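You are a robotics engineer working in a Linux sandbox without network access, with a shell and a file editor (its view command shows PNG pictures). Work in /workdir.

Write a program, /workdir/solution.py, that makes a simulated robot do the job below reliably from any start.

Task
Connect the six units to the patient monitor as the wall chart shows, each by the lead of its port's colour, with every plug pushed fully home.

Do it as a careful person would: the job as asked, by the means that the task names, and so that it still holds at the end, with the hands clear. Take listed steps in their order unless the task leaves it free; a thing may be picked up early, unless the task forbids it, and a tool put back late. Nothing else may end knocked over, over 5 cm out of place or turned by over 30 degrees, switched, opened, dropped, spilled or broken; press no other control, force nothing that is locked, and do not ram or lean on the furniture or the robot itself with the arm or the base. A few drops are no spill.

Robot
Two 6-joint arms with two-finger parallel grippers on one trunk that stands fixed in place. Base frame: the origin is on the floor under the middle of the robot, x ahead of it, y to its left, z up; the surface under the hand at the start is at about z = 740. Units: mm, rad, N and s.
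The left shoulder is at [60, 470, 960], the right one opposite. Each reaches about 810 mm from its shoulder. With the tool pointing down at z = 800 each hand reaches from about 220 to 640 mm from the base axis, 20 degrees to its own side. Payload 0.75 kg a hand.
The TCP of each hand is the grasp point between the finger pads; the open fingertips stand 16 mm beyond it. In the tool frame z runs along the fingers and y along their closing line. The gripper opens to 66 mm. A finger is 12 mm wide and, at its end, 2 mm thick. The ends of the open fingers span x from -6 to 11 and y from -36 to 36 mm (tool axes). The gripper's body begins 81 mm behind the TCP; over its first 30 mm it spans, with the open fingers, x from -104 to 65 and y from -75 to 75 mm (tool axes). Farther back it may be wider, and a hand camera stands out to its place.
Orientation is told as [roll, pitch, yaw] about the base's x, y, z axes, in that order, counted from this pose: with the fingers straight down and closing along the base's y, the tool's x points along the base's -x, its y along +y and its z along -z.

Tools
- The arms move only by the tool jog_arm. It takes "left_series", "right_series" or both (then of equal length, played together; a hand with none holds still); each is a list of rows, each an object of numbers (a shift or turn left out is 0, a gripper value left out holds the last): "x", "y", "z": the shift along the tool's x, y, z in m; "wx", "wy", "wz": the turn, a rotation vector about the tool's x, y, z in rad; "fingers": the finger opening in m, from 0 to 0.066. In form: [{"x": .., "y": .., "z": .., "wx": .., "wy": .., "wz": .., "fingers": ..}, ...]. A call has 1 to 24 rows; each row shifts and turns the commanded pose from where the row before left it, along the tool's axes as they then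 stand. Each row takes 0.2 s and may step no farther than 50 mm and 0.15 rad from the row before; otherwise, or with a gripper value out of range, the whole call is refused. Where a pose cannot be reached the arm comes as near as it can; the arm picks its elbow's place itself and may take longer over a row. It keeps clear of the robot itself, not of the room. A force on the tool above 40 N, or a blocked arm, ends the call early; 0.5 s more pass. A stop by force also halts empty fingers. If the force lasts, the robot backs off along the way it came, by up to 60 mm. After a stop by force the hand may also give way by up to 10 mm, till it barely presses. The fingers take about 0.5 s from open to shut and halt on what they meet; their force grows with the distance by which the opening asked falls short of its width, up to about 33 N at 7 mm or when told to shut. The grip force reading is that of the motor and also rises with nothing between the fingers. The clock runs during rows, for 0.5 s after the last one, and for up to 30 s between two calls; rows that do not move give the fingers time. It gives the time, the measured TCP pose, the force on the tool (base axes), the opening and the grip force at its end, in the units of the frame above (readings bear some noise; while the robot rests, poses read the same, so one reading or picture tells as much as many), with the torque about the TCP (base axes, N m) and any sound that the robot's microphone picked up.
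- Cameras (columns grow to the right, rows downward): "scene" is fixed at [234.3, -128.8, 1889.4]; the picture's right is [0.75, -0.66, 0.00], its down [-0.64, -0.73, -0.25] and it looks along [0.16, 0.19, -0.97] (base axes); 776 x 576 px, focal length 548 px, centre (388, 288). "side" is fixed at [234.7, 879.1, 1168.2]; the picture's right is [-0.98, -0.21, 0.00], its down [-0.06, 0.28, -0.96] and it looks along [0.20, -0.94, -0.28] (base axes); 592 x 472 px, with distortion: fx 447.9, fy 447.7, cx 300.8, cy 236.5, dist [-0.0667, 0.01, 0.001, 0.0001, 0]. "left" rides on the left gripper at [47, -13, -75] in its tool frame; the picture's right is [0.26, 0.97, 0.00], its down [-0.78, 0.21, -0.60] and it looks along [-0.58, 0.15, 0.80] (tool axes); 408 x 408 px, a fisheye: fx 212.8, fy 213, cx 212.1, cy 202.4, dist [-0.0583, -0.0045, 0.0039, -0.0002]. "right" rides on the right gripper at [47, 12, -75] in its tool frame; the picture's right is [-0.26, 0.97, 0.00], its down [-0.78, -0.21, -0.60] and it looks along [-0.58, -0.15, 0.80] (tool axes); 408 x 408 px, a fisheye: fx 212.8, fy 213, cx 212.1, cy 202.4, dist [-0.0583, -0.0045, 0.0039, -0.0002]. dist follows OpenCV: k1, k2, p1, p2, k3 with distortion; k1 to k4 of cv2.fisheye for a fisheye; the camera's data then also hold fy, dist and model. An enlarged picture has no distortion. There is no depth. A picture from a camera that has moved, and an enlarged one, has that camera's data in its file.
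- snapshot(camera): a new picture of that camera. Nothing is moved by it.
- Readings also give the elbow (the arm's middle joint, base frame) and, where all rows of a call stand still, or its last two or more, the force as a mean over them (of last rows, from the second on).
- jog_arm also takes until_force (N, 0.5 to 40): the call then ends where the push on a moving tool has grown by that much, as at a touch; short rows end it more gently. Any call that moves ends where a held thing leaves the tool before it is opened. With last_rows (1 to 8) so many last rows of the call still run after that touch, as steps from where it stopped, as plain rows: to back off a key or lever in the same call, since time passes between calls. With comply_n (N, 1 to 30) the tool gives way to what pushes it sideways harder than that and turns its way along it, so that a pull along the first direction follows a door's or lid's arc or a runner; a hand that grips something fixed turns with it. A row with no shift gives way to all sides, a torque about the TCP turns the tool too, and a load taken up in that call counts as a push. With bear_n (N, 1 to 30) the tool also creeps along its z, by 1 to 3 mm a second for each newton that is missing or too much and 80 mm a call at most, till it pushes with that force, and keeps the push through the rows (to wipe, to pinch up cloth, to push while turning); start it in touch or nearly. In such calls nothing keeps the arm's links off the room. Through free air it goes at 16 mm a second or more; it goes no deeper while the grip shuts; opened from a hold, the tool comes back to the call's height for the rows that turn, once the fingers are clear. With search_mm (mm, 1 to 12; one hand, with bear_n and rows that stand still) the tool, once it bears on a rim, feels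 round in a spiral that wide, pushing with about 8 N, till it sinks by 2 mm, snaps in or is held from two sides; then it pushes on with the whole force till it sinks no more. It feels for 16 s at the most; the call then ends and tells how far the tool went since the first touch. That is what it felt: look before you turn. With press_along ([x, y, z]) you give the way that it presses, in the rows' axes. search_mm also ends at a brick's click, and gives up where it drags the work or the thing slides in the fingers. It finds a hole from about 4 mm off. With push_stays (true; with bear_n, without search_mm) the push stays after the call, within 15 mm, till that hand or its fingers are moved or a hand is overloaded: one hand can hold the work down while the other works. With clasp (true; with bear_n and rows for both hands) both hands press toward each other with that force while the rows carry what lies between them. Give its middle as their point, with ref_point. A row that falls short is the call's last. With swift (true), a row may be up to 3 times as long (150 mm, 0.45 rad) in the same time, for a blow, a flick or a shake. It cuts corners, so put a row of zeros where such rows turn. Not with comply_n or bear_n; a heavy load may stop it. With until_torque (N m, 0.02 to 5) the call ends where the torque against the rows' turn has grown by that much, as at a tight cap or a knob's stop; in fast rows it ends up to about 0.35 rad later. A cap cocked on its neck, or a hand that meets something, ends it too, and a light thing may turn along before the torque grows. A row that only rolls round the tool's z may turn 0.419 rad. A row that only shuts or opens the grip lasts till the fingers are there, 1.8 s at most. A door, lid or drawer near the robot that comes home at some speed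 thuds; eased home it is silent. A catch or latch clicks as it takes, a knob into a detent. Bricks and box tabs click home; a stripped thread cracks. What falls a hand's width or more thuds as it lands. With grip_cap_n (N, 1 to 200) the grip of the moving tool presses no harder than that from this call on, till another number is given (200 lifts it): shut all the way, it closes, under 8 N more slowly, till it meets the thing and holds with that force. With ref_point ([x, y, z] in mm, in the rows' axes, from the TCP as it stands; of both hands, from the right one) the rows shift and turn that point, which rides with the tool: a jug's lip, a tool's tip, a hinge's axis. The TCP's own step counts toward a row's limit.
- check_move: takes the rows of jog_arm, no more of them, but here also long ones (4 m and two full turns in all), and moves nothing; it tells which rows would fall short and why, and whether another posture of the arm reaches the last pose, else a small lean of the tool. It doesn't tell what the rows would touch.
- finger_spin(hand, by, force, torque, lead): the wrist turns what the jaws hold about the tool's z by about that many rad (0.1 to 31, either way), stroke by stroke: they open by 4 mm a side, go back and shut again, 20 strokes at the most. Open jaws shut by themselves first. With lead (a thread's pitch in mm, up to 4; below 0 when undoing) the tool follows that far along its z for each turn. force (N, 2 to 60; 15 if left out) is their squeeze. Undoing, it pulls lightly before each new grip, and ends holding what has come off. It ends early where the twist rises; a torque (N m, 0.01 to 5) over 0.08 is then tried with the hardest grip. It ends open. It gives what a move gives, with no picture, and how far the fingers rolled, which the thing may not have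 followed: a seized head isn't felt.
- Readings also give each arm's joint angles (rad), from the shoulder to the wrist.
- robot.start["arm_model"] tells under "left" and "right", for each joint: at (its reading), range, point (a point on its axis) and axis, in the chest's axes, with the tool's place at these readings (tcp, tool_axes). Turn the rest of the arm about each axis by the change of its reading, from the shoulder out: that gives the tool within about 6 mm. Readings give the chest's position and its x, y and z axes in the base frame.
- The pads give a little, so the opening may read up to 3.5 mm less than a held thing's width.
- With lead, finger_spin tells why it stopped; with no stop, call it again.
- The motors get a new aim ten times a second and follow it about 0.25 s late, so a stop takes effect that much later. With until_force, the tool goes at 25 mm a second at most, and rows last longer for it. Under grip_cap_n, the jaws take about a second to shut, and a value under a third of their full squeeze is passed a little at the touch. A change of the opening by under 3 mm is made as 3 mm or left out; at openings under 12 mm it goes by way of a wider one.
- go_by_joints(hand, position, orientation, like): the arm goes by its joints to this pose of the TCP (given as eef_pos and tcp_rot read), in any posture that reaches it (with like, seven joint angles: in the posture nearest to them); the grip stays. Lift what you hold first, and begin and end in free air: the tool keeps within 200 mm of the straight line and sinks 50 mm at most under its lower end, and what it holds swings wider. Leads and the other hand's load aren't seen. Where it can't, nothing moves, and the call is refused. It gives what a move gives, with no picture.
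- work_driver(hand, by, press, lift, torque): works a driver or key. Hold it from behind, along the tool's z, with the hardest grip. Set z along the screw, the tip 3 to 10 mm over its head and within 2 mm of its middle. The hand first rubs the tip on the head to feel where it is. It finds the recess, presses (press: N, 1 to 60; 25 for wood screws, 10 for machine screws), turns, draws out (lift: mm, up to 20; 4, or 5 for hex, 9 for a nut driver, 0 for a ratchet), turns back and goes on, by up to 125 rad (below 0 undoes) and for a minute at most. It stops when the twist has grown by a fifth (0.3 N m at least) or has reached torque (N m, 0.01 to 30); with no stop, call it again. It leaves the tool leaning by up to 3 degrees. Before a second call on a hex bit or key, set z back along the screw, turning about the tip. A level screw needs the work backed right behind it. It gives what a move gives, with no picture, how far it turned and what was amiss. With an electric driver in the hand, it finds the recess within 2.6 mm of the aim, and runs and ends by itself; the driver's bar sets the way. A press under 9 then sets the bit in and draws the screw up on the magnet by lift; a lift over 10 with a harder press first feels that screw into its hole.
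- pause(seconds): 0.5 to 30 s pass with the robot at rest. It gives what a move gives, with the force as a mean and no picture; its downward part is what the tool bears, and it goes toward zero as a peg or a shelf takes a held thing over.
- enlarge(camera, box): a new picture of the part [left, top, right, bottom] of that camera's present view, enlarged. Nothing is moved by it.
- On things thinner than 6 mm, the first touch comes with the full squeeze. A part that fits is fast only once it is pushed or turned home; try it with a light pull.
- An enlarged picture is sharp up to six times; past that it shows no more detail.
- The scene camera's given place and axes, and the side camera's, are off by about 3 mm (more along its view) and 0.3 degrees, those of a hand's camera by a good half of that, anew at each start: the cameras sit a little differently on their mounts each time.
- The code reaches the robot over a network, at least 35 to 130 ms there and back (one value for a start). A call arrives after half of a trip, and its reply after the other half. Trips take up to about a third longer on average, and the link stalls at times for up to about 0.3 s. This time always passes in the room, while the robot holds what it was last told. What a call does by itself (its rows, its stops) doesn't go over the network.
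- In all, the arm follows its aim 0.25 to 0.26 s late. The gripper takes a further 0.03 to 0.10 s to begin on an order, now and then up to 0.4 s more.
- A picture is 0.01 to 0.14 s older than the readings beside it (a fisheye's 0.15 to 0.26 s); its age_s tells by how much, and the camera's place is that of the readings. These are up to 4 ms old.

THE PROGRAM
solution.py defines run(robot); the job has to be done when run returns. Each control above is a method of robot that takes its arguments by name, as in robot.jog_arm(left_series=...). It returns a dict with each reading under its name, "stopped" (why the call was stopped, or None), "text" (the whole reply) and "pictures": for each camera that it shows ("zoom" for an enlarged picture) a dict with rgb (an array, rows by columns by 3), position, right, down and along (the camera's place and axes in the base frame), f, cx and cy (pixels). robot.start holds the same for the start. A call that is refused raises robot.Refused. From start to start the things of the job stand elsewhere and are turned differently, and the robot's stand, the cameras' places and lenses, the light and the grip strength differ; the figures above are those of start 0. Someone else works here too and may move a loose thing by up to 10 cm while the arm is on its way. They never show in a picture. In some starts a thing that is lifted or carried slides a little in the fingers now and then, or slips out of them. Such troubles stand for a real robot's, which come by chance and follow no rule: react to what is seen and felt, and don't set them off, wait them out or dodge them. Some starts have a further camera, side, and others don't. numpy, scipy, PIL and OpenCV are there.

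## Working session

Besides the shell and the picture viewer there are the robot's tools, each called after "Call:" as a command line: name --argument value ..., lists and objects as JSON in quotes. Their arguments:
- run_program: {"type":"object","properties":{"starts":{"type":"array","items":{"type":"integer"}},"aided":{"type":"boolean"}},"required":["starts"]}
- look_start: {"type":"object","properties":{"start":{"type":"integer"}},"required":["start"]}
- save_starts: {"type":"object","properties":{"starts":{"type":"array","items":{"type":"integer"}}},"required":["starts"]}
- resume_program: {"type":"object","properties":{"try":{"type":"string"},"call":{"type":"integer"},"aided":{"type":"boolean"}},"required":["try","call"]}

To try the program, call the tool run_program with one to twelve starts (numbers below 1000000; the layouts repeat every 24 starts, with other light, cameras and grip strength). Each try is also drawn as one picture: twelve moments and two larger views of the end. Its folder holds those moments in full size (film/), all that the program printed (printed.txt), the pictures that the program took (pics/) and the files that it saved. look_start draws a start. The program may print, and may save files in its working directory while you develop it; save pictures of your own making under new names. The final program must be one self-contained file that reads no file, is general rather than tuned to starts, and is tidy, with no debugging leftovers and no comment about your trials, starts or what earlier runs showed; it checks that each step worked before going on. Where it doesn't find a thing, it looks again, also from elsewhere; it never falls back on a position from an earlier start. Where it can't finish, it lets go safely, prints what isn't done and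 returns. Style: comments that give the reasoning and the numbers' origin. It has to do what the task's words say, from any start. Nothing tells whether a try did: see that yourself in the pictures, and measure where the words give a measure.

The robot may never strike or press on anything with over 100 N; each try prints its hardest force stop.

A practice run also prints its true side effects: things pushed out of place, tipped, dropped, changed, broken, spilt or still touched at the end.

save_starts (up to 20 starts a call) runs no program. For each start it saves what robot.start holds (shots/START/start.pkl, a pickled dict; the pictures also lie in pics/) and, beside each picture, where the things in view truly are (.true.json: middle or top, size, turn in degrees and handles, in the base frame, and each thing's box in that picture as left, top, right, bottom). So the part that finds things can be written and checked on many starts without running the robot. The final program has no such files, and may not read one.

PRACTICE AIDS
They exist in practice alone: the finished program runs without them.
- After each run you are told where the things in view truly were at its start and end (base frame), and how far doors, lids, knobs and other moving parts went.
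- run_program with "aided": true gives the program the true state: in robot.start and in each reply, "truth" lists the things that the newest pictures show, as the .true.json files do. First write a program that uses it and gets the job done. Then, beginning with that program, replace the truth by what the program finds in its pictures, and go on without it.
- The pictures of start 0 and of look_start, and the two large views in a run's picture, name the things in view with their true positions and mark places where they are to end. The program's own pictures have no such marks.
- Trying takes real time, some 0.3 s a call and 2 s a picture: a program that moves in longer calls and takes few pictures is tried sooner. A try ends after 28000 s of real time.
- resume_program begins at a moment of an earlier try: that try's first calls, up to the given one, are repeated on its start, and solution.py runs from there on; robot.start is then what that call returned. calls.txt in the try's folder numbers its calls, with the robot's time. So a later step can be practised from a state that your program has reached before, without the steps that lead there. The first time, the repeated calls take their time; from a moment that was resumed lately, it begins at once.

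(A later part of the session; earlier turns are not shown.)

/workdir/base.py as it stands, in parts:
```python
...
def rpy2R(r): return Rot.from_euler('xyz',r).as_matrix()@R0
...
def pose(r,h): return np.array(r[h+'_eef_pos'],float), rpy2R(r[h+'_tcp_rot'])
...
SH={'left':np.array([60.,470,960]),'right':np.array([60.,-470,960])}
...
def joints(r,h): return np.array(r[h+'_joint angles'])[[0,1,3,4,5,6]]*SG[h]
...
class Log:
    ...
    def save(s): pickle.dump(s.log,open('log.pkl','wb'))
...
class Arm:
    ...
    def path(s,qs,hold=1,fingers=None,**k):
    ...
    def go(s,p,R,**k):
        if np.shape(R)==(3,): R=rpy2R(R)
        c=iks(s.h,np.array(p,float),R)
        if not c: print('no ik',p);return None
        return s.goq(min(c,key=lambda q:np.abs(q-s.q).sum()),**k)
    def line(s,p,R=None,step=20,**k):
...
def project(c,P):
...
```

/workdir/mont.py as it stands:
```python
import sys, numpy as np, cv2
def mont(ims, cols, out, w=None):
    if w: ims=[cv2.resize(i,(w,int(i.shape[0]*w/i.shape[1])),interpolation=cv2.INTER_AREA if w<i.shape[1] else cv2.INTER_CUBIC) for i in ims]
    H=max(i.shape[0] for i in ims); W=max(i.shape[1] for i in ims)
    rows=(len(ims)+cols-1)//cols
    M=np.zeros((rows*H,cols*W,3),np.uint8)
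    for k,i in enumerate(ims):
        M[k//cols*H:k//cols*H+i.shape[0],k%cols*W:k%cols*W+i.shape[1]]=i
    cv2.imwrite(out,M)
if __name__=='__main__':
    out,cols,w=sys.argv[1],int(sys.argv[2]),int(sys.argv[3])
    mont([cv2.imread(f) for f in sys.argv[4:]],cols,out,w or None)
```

View /workdir/v/a.png

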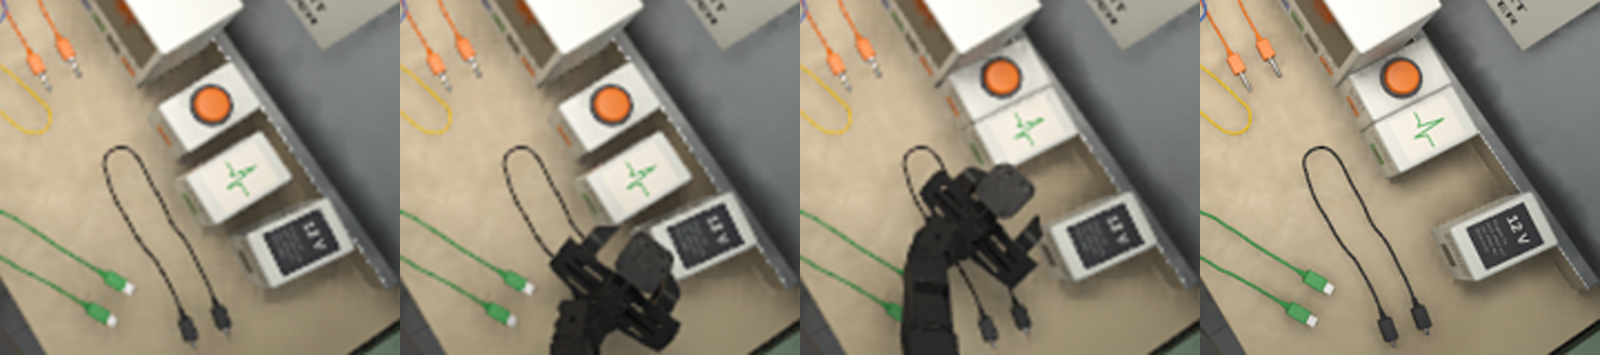

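```bash
cd /workdir
python3 - <<'E'
from base import *
from mont import mont
log=pickle.load(open('runs/006_start0/log.pkl','rb'))
ims=[]
for i,(n,k,r) in enumerate(log):
    if k.get('camera')=='side' and 'zoom' in r['pictures']: ims.append(r['pictures']['zoom']['rgb'][:,:,::-1]);print(i)
mont(ims[:4],2,'v/b.png')
# orthophoto of the tops
def ortho(c,z,x0,x1,y0,y1,s):
    X,Y=np.meshgrid(np.arange(x1,x0,-1/s),np.arange(y1,y0,-1/s),indexing='ij')
    uv=project(c,np.stack([X,Y,X*0+z],-1)).astype(np.float32)
    return cv2.remap(c['rgb'],uv[...,0],uv[...,1],cv2.INTER_LINEAR)
Z=[r['pictures']['zoom'] for n,k,r in log if k.get('camera')=='scene' and 'zoom' in r['pictures']]
o=np.max([ortho(c,820,450,750,-450,500,2) for c in Z],0)
cv2.imwrite('v/a.png',o[:,:,::-1])
E
```

```text
11
12
13
14
15
16
```

View /workdir/v/a.png

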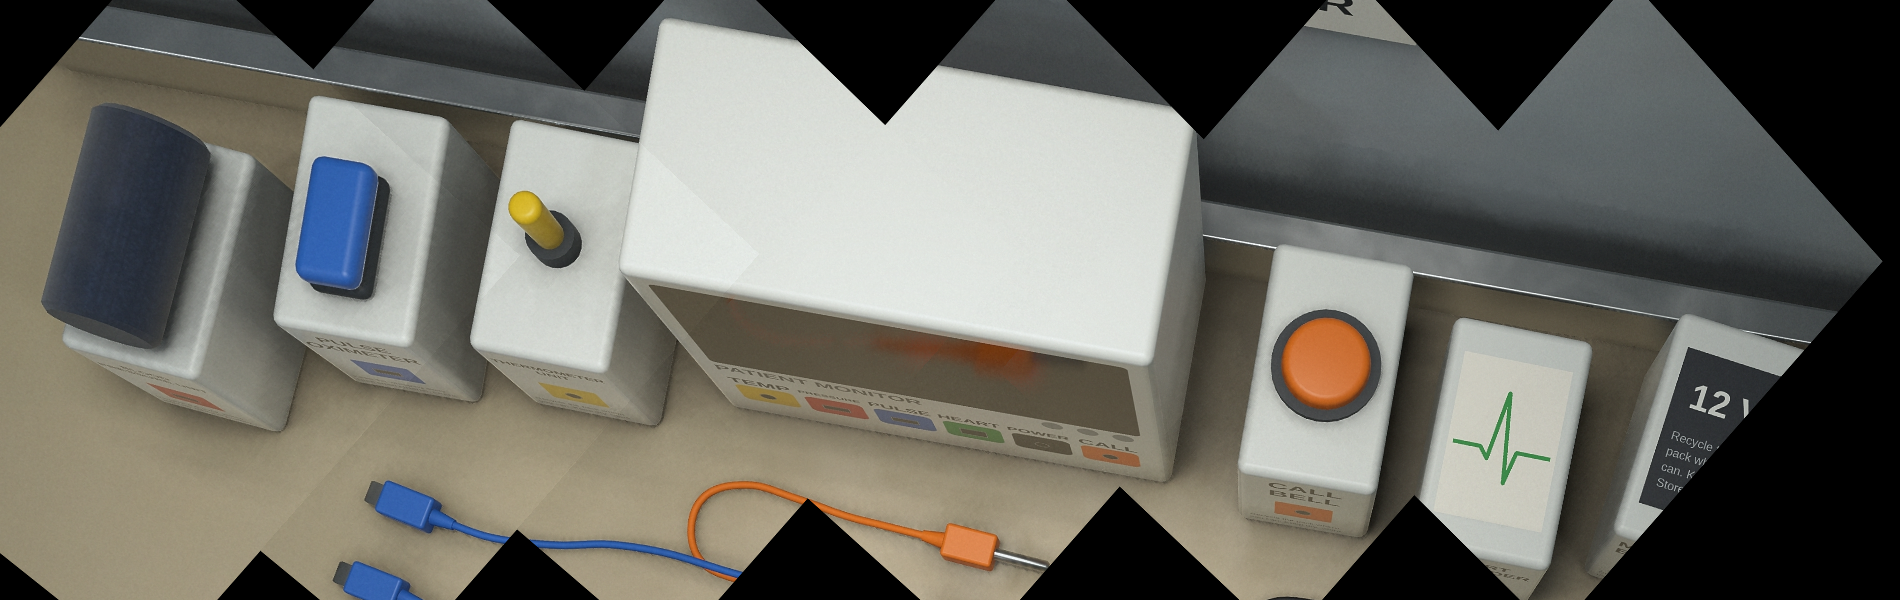

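View /workdir/v/b.png

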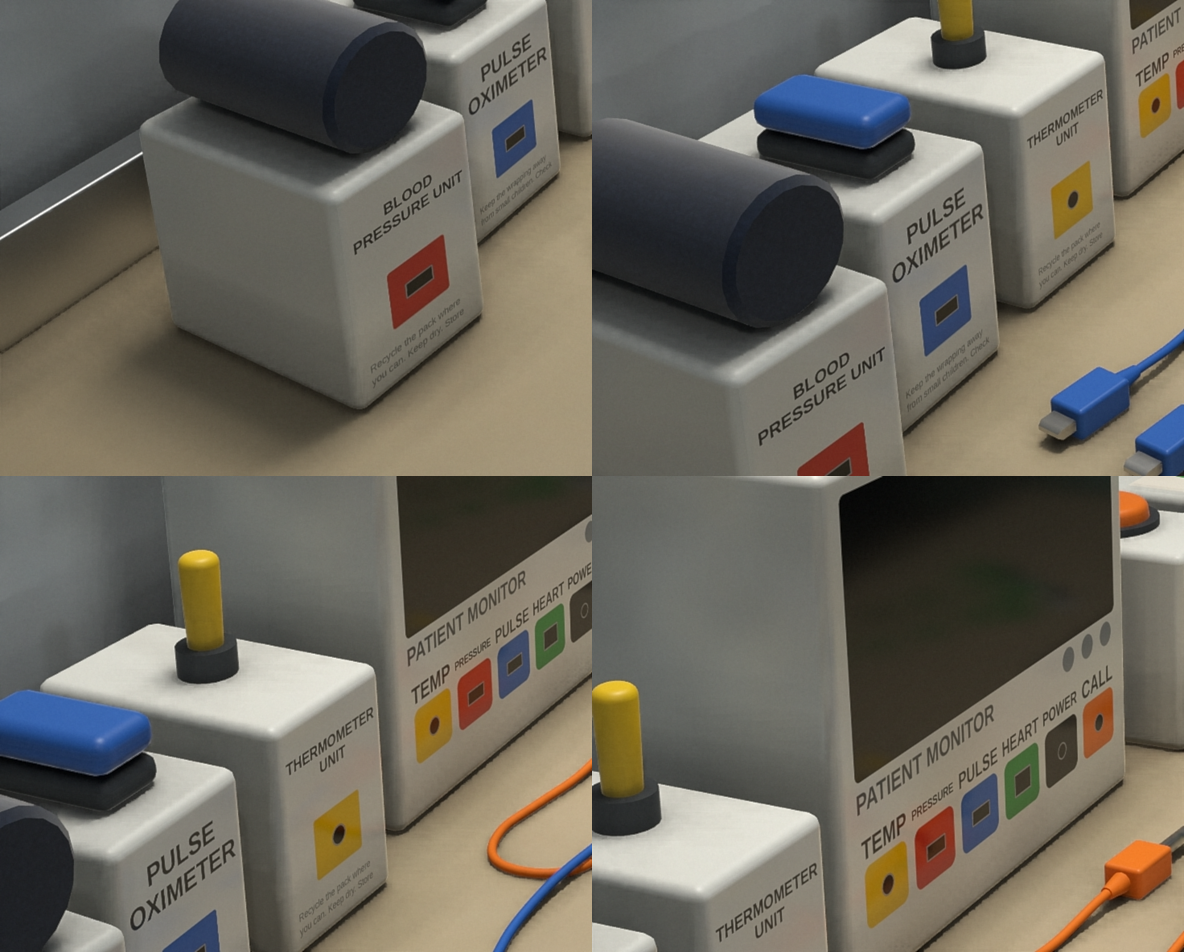

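```bash
cd /workdir; cat >> base.py <<'E'
def ray(c,uv):
    uv=np.asarray(uv,float);x=(uv[...,0]-c['cx'])/c['f'];y=(uv[...,1]-c['cy'])/c.get('fy',c['f']);z=np.ones_like(x)
    if c.get('model')=='fisheye':
        r=np.hypot(x,y)+1e-9;t=r.copy();k=c['dist']
        for _ in range(8): t2=t*t;t=r/(1+t2*(k[0]+t2*(k[1]+t2*(k[2]+t2*k[3]))))
        x,y,z=x/r*np.sin(t),y/r*np.sin(t),np.cos(t)
    d=np.stack([x,y,z],-1)@np.array([c['right'],c['down'],c['along']]);return d/np.linalg.norm(d,axis=-1,keepdims=True)
def tri(rs):
    A=sum(np.eye(3)-np.outer(d,d) for o,d in rs);b=sum((np.eye(3)-np.outer(d,d))@o for o,d in rs);p=np.linalg.solve(A,b)
    return p,[np.linalg.norm(np.cross(p-o,d)) for o,d in rs]
def onz(c,uv,z): d=ray(c,uv);return c['position']+d*((z-c['position'][2])/d[...,2])[...,None]
def rectify(c,o,ax,ay,x0,x1,y0,y1,s):
    X,Y=np.meshgrid(np.arange(x0,x1,1/s),np.arange(y0,y1,1/s))
    uv=project(c,o+X[...,None]*ax+Y[...,None]*ay).astype(np.float32)
    return cv2.remap(c['rgb'],uv[...,0],uv[...,1],cv2.INTER_CUBIC)
E
python3 - <<'E'
from base import *
np.set_printoptions(precision=1,suppress=True,linewidth=200)
log=pickle.load(open('runs/006_start0/log.pkl','rb'))
S=[log[i][2]['pictures']['zoom'] for i in range(11,17)]
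o=log[0][2]['pictures']['scene']['position']
def sr(c,r): d=np.array([750-r/2,500-c/2,820])-o;return o,d/np.linalg.norm(d)
def t(k,uv,cr):
    uv=np.array(uv,float)-[592*(k%2),476*(k//2)]
    p,e=tri([(S[k]['position'],ray(S[k],uv)),sr(*cr)]);print(p,np.array(e));return p
P=[t(3,a,b) for a,b in zip([(888,884),(935,847),(980,812),(1022,780),(1062,750),(1099,722)],[(768,396),(836,408),(905,420),(974,432),(1042,444),(1110,457)])]
print(np.linalg.norm(np.diff(P,axis=0),axis=1))
print('units');t(0,(420,280),(188,397));t(1,(946,310),(389,371));t(2,(339,833),(574,395))
print('yellow top corners');a=t(2,(275,733),(474,341));b=t(2,(374,668),(610,370));c=t(2,(42,686),(514,123));print(np.linalg.norm(a-b),np.linalg.norm(a-c))
print('bottom');t(2,(386,888),(660,424));t(3,(1125,780),(1170,480))
print('mon top'); t(3,(835,486),(622,268))
print('probe',end='');t(2,(200,556),(526,206))
print('cuff',end='');t(0,(385,35),(100,300))
for cr in [(622,268),(1152,364),(663,21)]:
    oo,d=sr(*cr);print(oo+d*(910-oo[2])/d[2])
print('rail'); 
for cr in [(80,38),(640,138),(1204,236),(1808,343)]:
    oo,d=sr(*cr);print(oo+d*(790-oo[2])/d[2])
for uv in [(0,238),(140,166)]: print(onz(S[0],uv,790))
for uv in [(0,351),(155,248)]: print(onz(S[0],uv,740))
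E
```

```text
[559.  123.4 782.5] [4.1 4.1]
[552.9  88.3 782.7] [3.9 3.9]
[546.7  52.6 782.8] [3.9 3.9]
[540.5  17.  782.7] [3.9 3.9]
[534.1 -18.1 782.9] [4.1 4.1]
[527.5 -53.2 782.9] [3.9 3.9]
[35.6 36.2 36.1 35.8 35.7]
units
[559.  423.4 781.3] [4. 4.]
[572.2 319.4 781.6] [4.1 4.1]
[559.5 223.5 782.6] [4.1 4.1]
yellow top corners
[568.4 253.8 839.9] [4.7 4.7]
[555.7 188.2 838.5] [3.5 3.5]
[676.3 234.3 840. ] [3.6 3.6]
66.88104901038076 109.66173706419939
bottom
[556.3 191.  740. ] [4.4 4.4]
[525.3 -82.7 742.6] [4.5 4.5]
mon top
[562.9 148.  949. ] [6.9 6.9]
probe[615.8 211.  891.1] [3.7 3.7]
cuff[571.8 411.2 885.6] [5.9 5.9]
[583.9 162.3 910. ]
[539.9 -80.4 910. ]
[697.  143.5 910. ]
rail
[744.9 476.5 790. ]
[693.5 188.7 790. ]
[ 643.2 -101.2  790. ]
[ 588.2 -411.7  790. ]
[732.4 446.1 790. ]
[713.6 388.5 790. ]
[735.5 454.2 740. ]
[721.5 380.3 740. ]
```

```bash
cd /workdir; python3 - <<'E'
from base import *
from mont import mont
np.set_printoptions(precision=1,suppress=True,linewidth=200)
log=pickle.load(open('runs/006_start0/log.pkl','rb'))
S=[log[i][2]['pictures']['zoom'] for i in range(11,17)]
yaw=np.arctan2(-(559-527.5),123.4+53.2);print(np.degrees(yaw))
l=np.array([-np.sin(yaw),np.cos(yaw),0]);a=np.array([np.cos(yaw),np.sin(yaw),0])
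o=np.array([543.3,35,782.8])
def grid(im,x0,y0,s):
    im=im.copy()
    for x in range(-200,200,10):
        u=int((x-x0)*s);cv2.line(im,(u,0),(u,8),(255,0,0));cv2.putText(im,str(x),(u-8,20),0,.3,(255,0,0))
        v=int((x-y0)*s);cv2.line(im,(0,v),(8,v),(255,0,0));cv2.putText(im,str(x),(10,v+3),0,.3,(255,0,0))
    return im[:,:,::-1]
c=dict(S[3]);d=ray(c,(1001-592,796-476));c['position']=o-d*np.linalg.norm(o-c['position'])
im=grid(rectify(c,o,-l,np.array([0,0,-1.]),-130,130,-180,50,4),-130,-180,4)
c=dict(S[2]);o=np.array([559.5,223.5,782.6]);d=ray(c,(339,833-476));c['position']=o-d*np.linalg.norm(o-c['position'])
yaw=np.arctan2(234.3-253.8,676.3-568.4);l=np.array([-np.sin(yaw),np.cos(yaw),0])
im2=grid(rectify(c,o,-l,np.array([0,0,-1.]),-45,45,-65,50,8),-45,-65,8)
cv2.imwrite('v/a.png',np.hstack([im,im2]))
E
```

```text
-10.113442253210671
```

View /workdir/v/a.png

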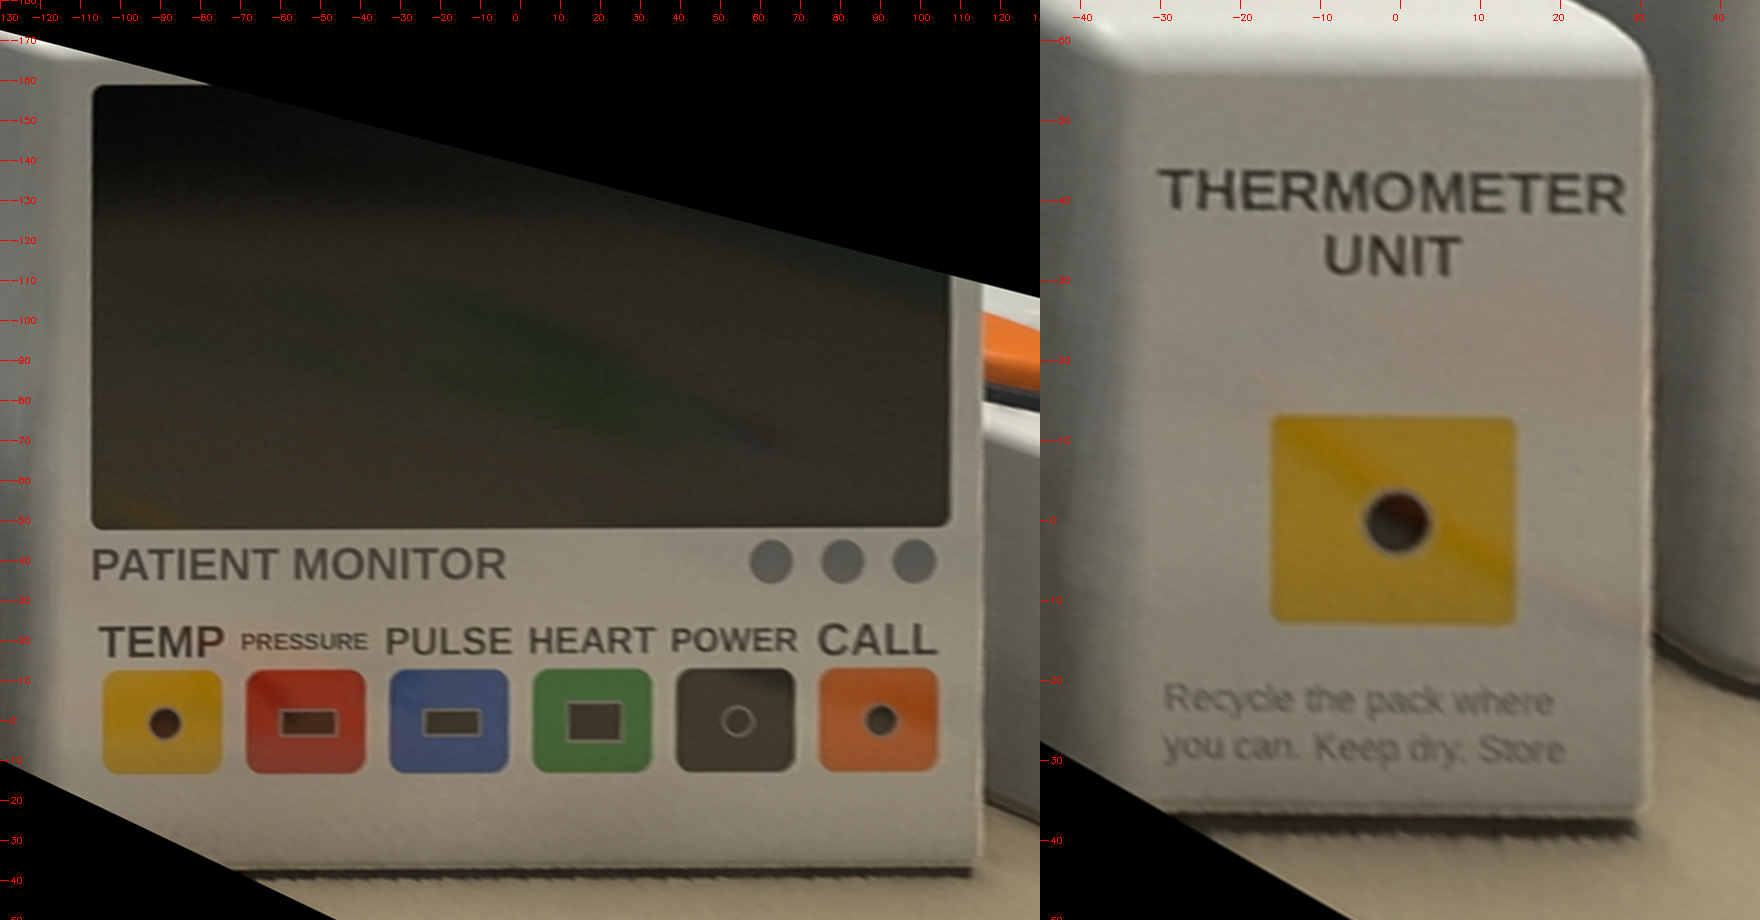

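```bash
cd /workdir
cat base.py > solution.py; cat >> solution.py <<'E'
def run(robot):
    robot=Log(robot)
    try: main(robot)
    finally: robot.save()
def zoom(robot,A,P,rad):
    c=robot.snapshot(camera=A.h)['pictures'][A.h]
    u,v=project(c,P);w=max(34,213*rad/np.linalg.norm(c['position']-P))
    return robot.enlarge(camera=A.h,box=[int(u-w),int(v-w),int(u+w),int(v+w)])
def main(robot):
    L=Arm(robot,'left');Rr=Arm(robot,'right')
    Rr.go([250,-400,1100],[0,0,0]);L.go([300,400,1100],[0,0,0])
    for A,P,yaws in((Rr,[325,-248,747],(-1.24,0.4)),(Rr,[395,-360,747],(-1.9,-.3)),(L,[439,27,747],(-1.8,-1.0)),(L,[372,341,747],(1.45,-1.0))):
        P=np.array(P,float)
        for yaw in yaws:
            R=rpy2R([0,-.4,yaw])
            A.go(P+[0,0,200],R);A.line(P+[0,0,45],hold=3)
            zoom(robot,A,P,45)
            A.line(P+[0,0,200])
        A.go([280,400*np.sign(SH[A.h][1]),1050],[0,0,0])
    hd=np.radians(69);d=np.array([np.cos(hd),np.sin(hd),0]);P=np.array([462,339,747.])
    R=rpy2R([0,-.785,hd]);T=P-d*6+[0,0,11]
    L.go(T+[0,0,200],R,fingers=36)
    for hgt in(60,30,12):
        L.line(T+[0,0,hgt],hold=3);print(L.r['left_eef_pos'],L.r['left_tcp_rot'],T)
        zoom(robot,L,P,40)
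E
```

```text
(no output)
```

Call:
run_program --starts '[0]'

```text
start 0: the program ran to its end; ended at 109 s after 57 calls; force stops 0; side effects: none; picture: runs/007_start0/film.png
truly, at the start (base frame, mm): red lead middle [367.0, 210.0, 743.0]; red plug middle [372.0, 341.0, 747.0], turned -7.0 degrees; red plug middle [417.0, 335.0, 747.0], turned -7.0 degrees; blue lead middle [457.0, 209.0, 744.0]; blue plug middle [462.0, 339.0, 747.0], turned -21.0 degrees; blue plug middle [505.0, 323.0, 747.0], turned -21.0 degrees; yellow lead middle [385.0, 20.0, 743.0]; yellow plug middle [348.0, 116.0, 747.0], turned 8.0 degrees; yellow plug middle [394.0, 123.0, 747.0], turned 8.0 degrees; orange lead middle [486.0, 119.0, 743.0]; orange plug middle [439.0, 27.0, 747.0], turned 166.0 degrees; orange plug middle [483.0, 16.0, 747.0], turned 166.0 degrees; green lead middle [263.0, -135.0, 743.0]; green plug middle [282.0, -263.0, 747.0], turned -161.0 degrees; green plug middle [325.0, -248.0, 747.0], turned -161.0 degrees; black lead middle [415.0, -226.0, 743.0]
truly, at the end (base frame, mm): red lead middle [367.0, 210.0, 743.0]; red plug middle [372.0, 341.0, 747.0], turned -7.0 degrees; red plug middle [417.0, 335.0, 747.0], turned -7.0 degrees; blue lead middle [457.0, 209.0, 744.0]; blue plug middle [462.0, 339.0, 747.0], turned -21.0 degrees; blue plug middle [505.0, 323.0, 747.0], turned -21.0 degrees; yellow lead middle [385.0, 20.0, 743.0]; yellow plug middle [348.0, 116.0, 747.0], turned 8.0 degrees; yellow plug middle [394.0, 123.0, 747.0], turned 8.0 degrees; orange lead middle [486.0, 119.0, 743.0]; orange plug middle [439.0, 27.0, 747.0], turned 166.0 degrees; orange plug middle [483.0, 16.0, 747.0], turned 166.0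 degrees; green lead middle [263.0, -135.0, 743.0]; green plug middle [282.0, -263.0, 747.0], turned -161.0 degrees; green plug middle [325.0, -248.0, 747.0], turned -161.0 degrees; black lead middle [415.0, -226.0, 743.0]
[460.4, 331.4, 822.1] [-0.009, -0.771, 1.217] [459.8497923  333.39851744 758.        ]
[459.2, 332.7, 791.3] [0.002, -0.775, 1.208] [459.8497923  333.39851744 758.        ]
[457.9, 333.5, 771.9] [0.009, -0.776, 1.202] [459.8497923  333.39851744 758.        ]
```

```bash
cd /workdir; cat > show.py <<'E'
import sys,pickle,cv2,numpy as np
from mont import mont
def show(run,idx=None,cols=4,w=408,out='v/a.png',kind=None):
    log=pickle.load(open(f'runs/{run}/log.pkl','rb'));ims=[]
    for i,(n,k,r) in enumerate(log):
        if i==0 or not isinstance(r,dict) or (idx is not None and i not in idx): continue
        for name,c in r.get('pictures',{}).items():
            if kind and name!=kind: continue
            im=c['rgb'][:,:,::-1]
            if k.get('camera') in('left','right'): im=im[::-1,::-1]
            im=cv2.resize(im,(w,w*im.shape[0]//im.shape[1]),interpolation=cv2.INTER_CUBIC);cv2.putText(im,str(i),(5,20),0,.7,(0,255,255),2);ims.append(im)
    mont(ims,cols,out)
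if __name__=='__main__':
    show(sys.argv[1],eval(sys.argv[2]),int(sys.argv[3]),int(sys.argv[4]),kind=sys.argv[5] if len(sys.argv)>5 else None)
E
python3 show.py 007_start0 None 4 440 zoom
```

```text
(no output)
```

View /workdir/v/a.png

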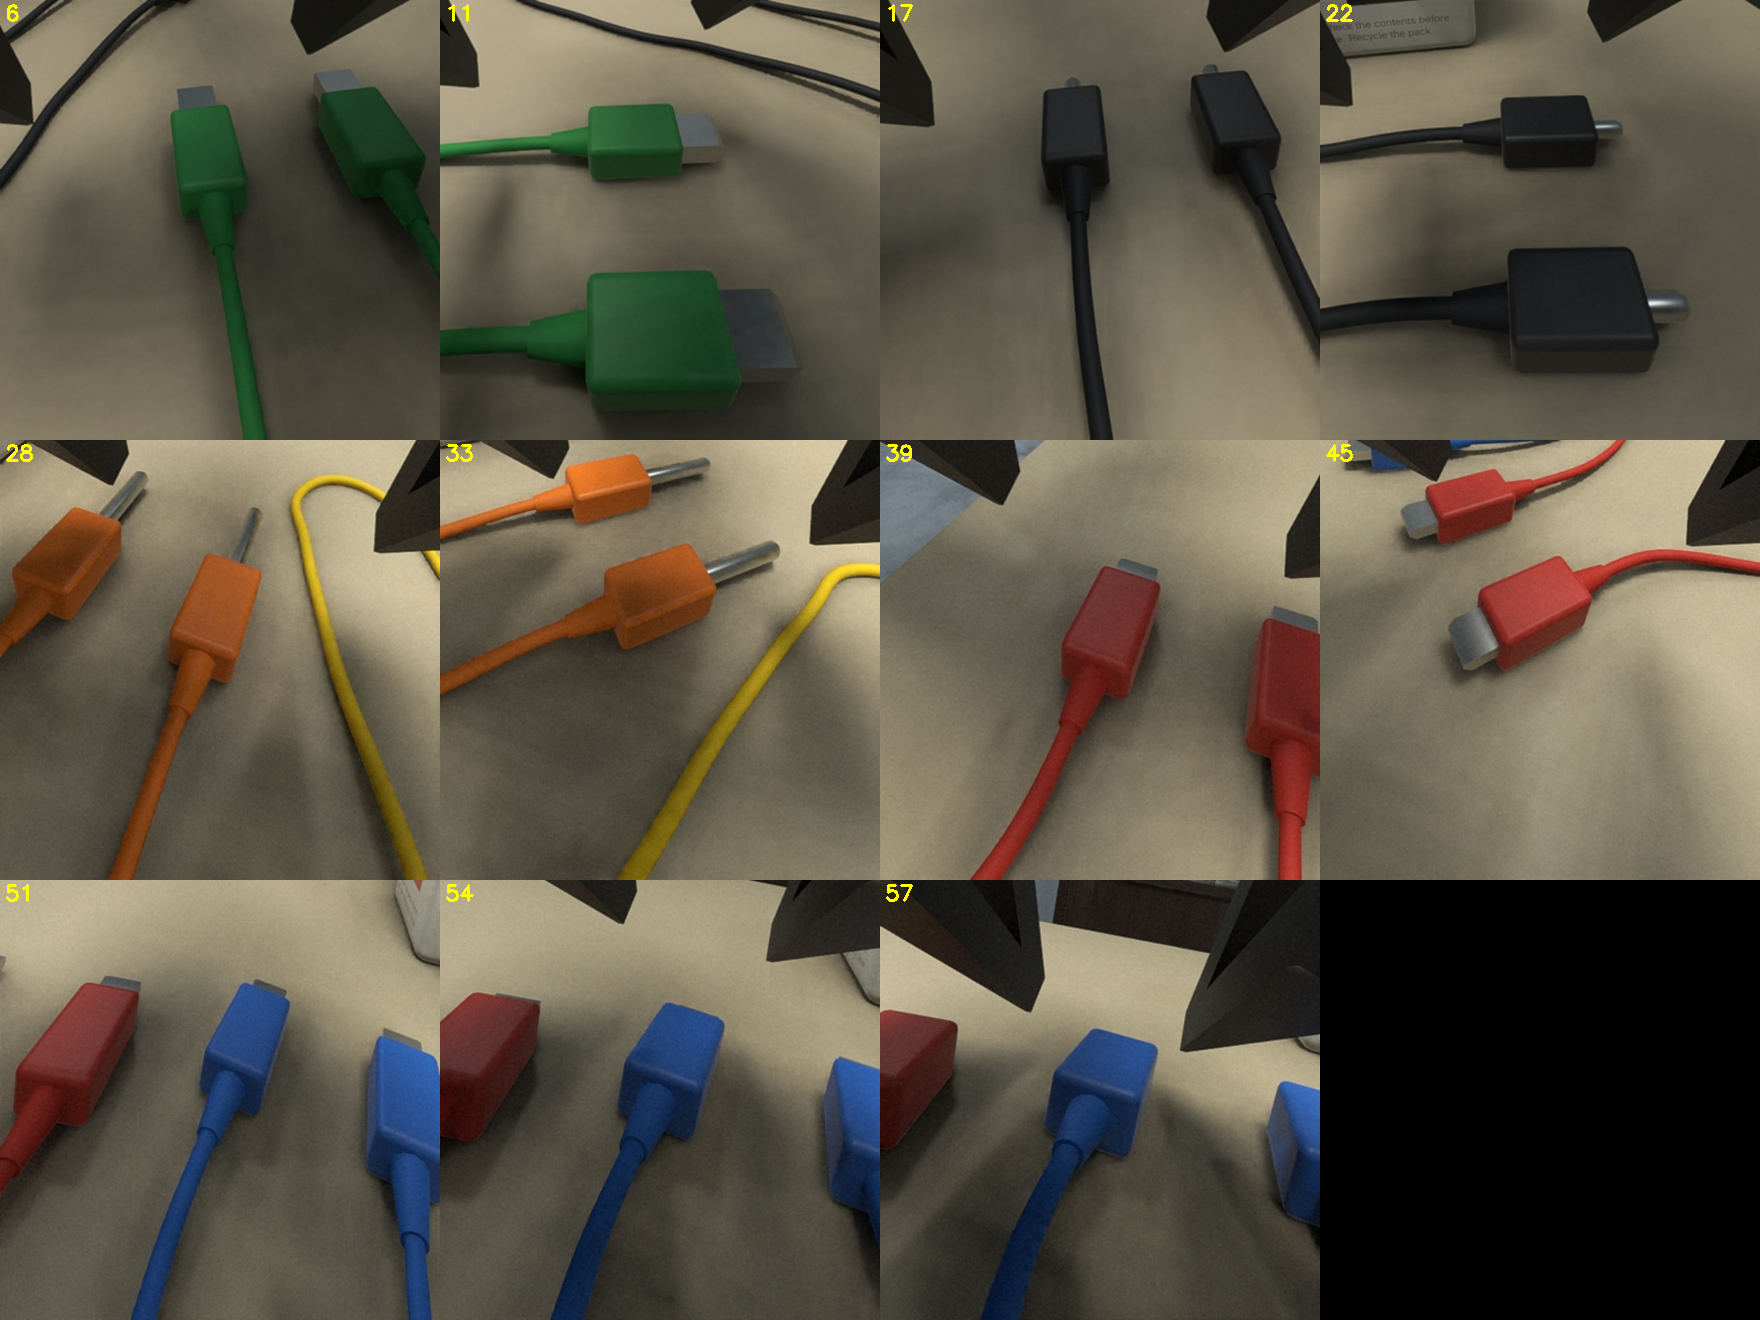

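```bash
cd /workdir; cat base.py > solution.py; cat >> solution.py <<'E'
def run(robot):
    robot=Log(robot)
    try: main(robot)
    finally: robot.save()
def zoom(robot,A,P,rad):
    c=robot.snapshot(camera=A.h)['pictures'][A.h]
    u,v=project(c,P);w=max(34,213*rad/np.linalg.norm(c['position']-P))
    return robot.enlarge(camera=A.h,box=[int(u-w),int(v-w),int(u+w),int(v+w)])
def fixed(robot,cam,P,rad):
    c=robot.start['pictures'][cam];u,v=project(c,P);w=max(c['f']*rad/np.linalg.norm(c['position']-P),c['rgb'].shape[1]/12)
    robot.enlarge(camera=cam,box=[int(u-w),int(v-w*.75),int(u+w),int(v+w*.75)])
def main(robot):
    L=Arm(robot,'left');Rr=Arm(robot,'right')
    Rr.go([250,-400,1100],[0,0,0]);L.go([300,400,1100],[0,0,0])
    c=robot.snapshot(camera='scene')['pictures']['scene']
    pb=onz(c,[512,476],750);print('black',pb)
    for A,P,hd,port,py in((L,[460,333,747.],69,[572,319,780.],-10),(Rr,[pb[0],pb[1],747],-113,[534,-18,780.],-10)):
        hd=np.radians(hd);d=np.array([np.cos(hd),np.sin(hd),0]);P=np.array(P)
        R=rpy2R([0,-.785,hd]);T=P-d*8+[0,0,9]
        A.go(T+[0,0,200],R,fingers=36)
        A.line(T+[0,0,20]);A.line(T,hold=2,step=5);print(A.r[A.h+'_eef_pos'],A.r[A.h+'_ft_force'])
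        zoom(robot,A,P,40)
        A.path([],hold=5,fingers=0);print(A.r[A.h+'_eef_pos'],A.r[A.h+'_grip_width'],A.r[A.h+'_gripper_force'])
        zoom(robot,A,P,40)
        if A is L: fixed(robot,'side',P,60)
        A.line(T+[0,0,70]);py=np.radians(py);d=np.array([np.cos(py),np.sin(py),0]);port=np.array(port)
        A.go(port-d*120+[0,0,40],[0,-.785,py])
        print(A.q,joints(A.r,A.h))
        for s in (90,65,42):
            A.line(port-d*s+[0,0,9],hold=3)
            zoom(robot,A,port-d*(s-20),45)
        fixed(robot,'side',port-d*40,80)
        A.line(port-d*120+[0,0,40])
E
```

```text
(no output)
```

Call:
run_program --starts '[0]'

```text
start 0: the program ran to its end; ended at 56 s after 46 calls; force stops 0; side effects: pm blue lead a is still touched; pm black lead a is still touched; picture: runs/008_start0/film.png
truly, at the start (base frame, mm): red lead middle [367.0, 210.0, 743.0]; red plug middle [372.0, 341.0, 747.0], turned -7.0 degrees; red plug middle [417.0, 335.0, 747.0], turned -7.0 degrees; blue lead middle [457.0, 209.0, 744.0]; blue plug middle [462.0, 339.0, 747.0], turned -21.0 degrees; blue plug middle [505.0, 323.0, 747.0], turned -21.0 degrees; yellow lead middle [385.0, 20.0, 743.0]; yellow plug middle [348.0, 116.0, 747.0], turned 8.0 degrees; yellow plug middle [394.0, 123.0, 747.0], turned 8.0 degrees; orange lead middle [486.0, 119.0, 743.0]; orange plug middle [439.0, 27.0, 747.0], turned 166.0 degrees; orange plug middle [483.0, 16.0, 747.0], turned 166.0 degrees; green lead middle [263.0, -135.0, 743.0]; green plug middle [282.0, -263.0, 747.0], turned -161.0 degrees; green plug middle [325.0, -248.0, 747.0], turned -161.0 degrees; black lead middle [415.0, -226.0, 743.0]
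truly, at the end (base frame, mm): red lead middle [367.0, 210.0, 743.0]; red plug middle [372.0, 341.0, 747.0], turned -7.0 degrees; red plug middle [417.0, 335.0, 747.0], turned -7.0 degrees; blue lead middle [401.0, 286.0, 759.0]; blue plug middle [470.0, 345.0, 807.0], turned -96.0 degrees; blue plug middle [524.0, 353.0, 747.0], turned -61.0 degrees; yellow lead middle [385.0, 20.0, 743.0]; yellow plug middle [348.0, 116.0, 747.0], turned 8.0 degrees; yellow plug middle [394.0, 123.0, 747.0], turned 8.0 degrees; orange lead middle [486.0, 119.0, 743.0]; orange plug middle [439.0, 27.0, 747.0], turned 166.0 degrees; orange plug middle [483.0, 16.0, 747.0], turned 166.0 degrees; green lead middle [263.0, -135.0, 743.0]; green plug middle [282.0, -263.0, 747.0], turned -161.0 degrees; green plug middle [325.0, -248.0, 747.0], turned -161.0 degrees; black lead middle [410.0, -102.0, 755.0]
black [ 358.58220784 -358.05161305  750.        ]
[455.4, 326.5, 757.9] [-5.0, 3.2, 4.3]
[456.7, 325.3, 757.8] 16.7 33.1
[-0.39307395  0.29079457  2.39241174  2.67699551  0.34905915 -2.85727178] [-0.398  0.302  2.384  2.667  0.342 -2.855]
[360.5, -348.4, 758.6] [-4.9, -2.7, 4.9]
[360.8, -348.5, 758.3] 17.0 33.1
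[ 1.15975883  0.91600063  1.11844651 -0.88818835  1.08774389  1.7614945 ] [ 1.161  0.909  1.11  -0.873  1.101  1.749]
```

```bash
cd /workdir; python3 show.py 008_start0 None 4 440 zoom; python3 - <<'E'
from show import *
show('008_start0',[9,15,21,39,42,36],3,560,'v/b.png')
E
```

```text
Traceback (most recent call last):
  File "<stdin>", line 2, in <module>
  File "/workdir/show.py", line 12, in show
    mont(ims,cols,out)
    ~~~~^^^^^^^^^^^^^^
  File "/workdir/mont.py", line 4, in mont
    H=max(i.shape[0] for i in ims); W=max(i.shape[1] for i in ims)
ValueError: max() iterable argument is empty
```

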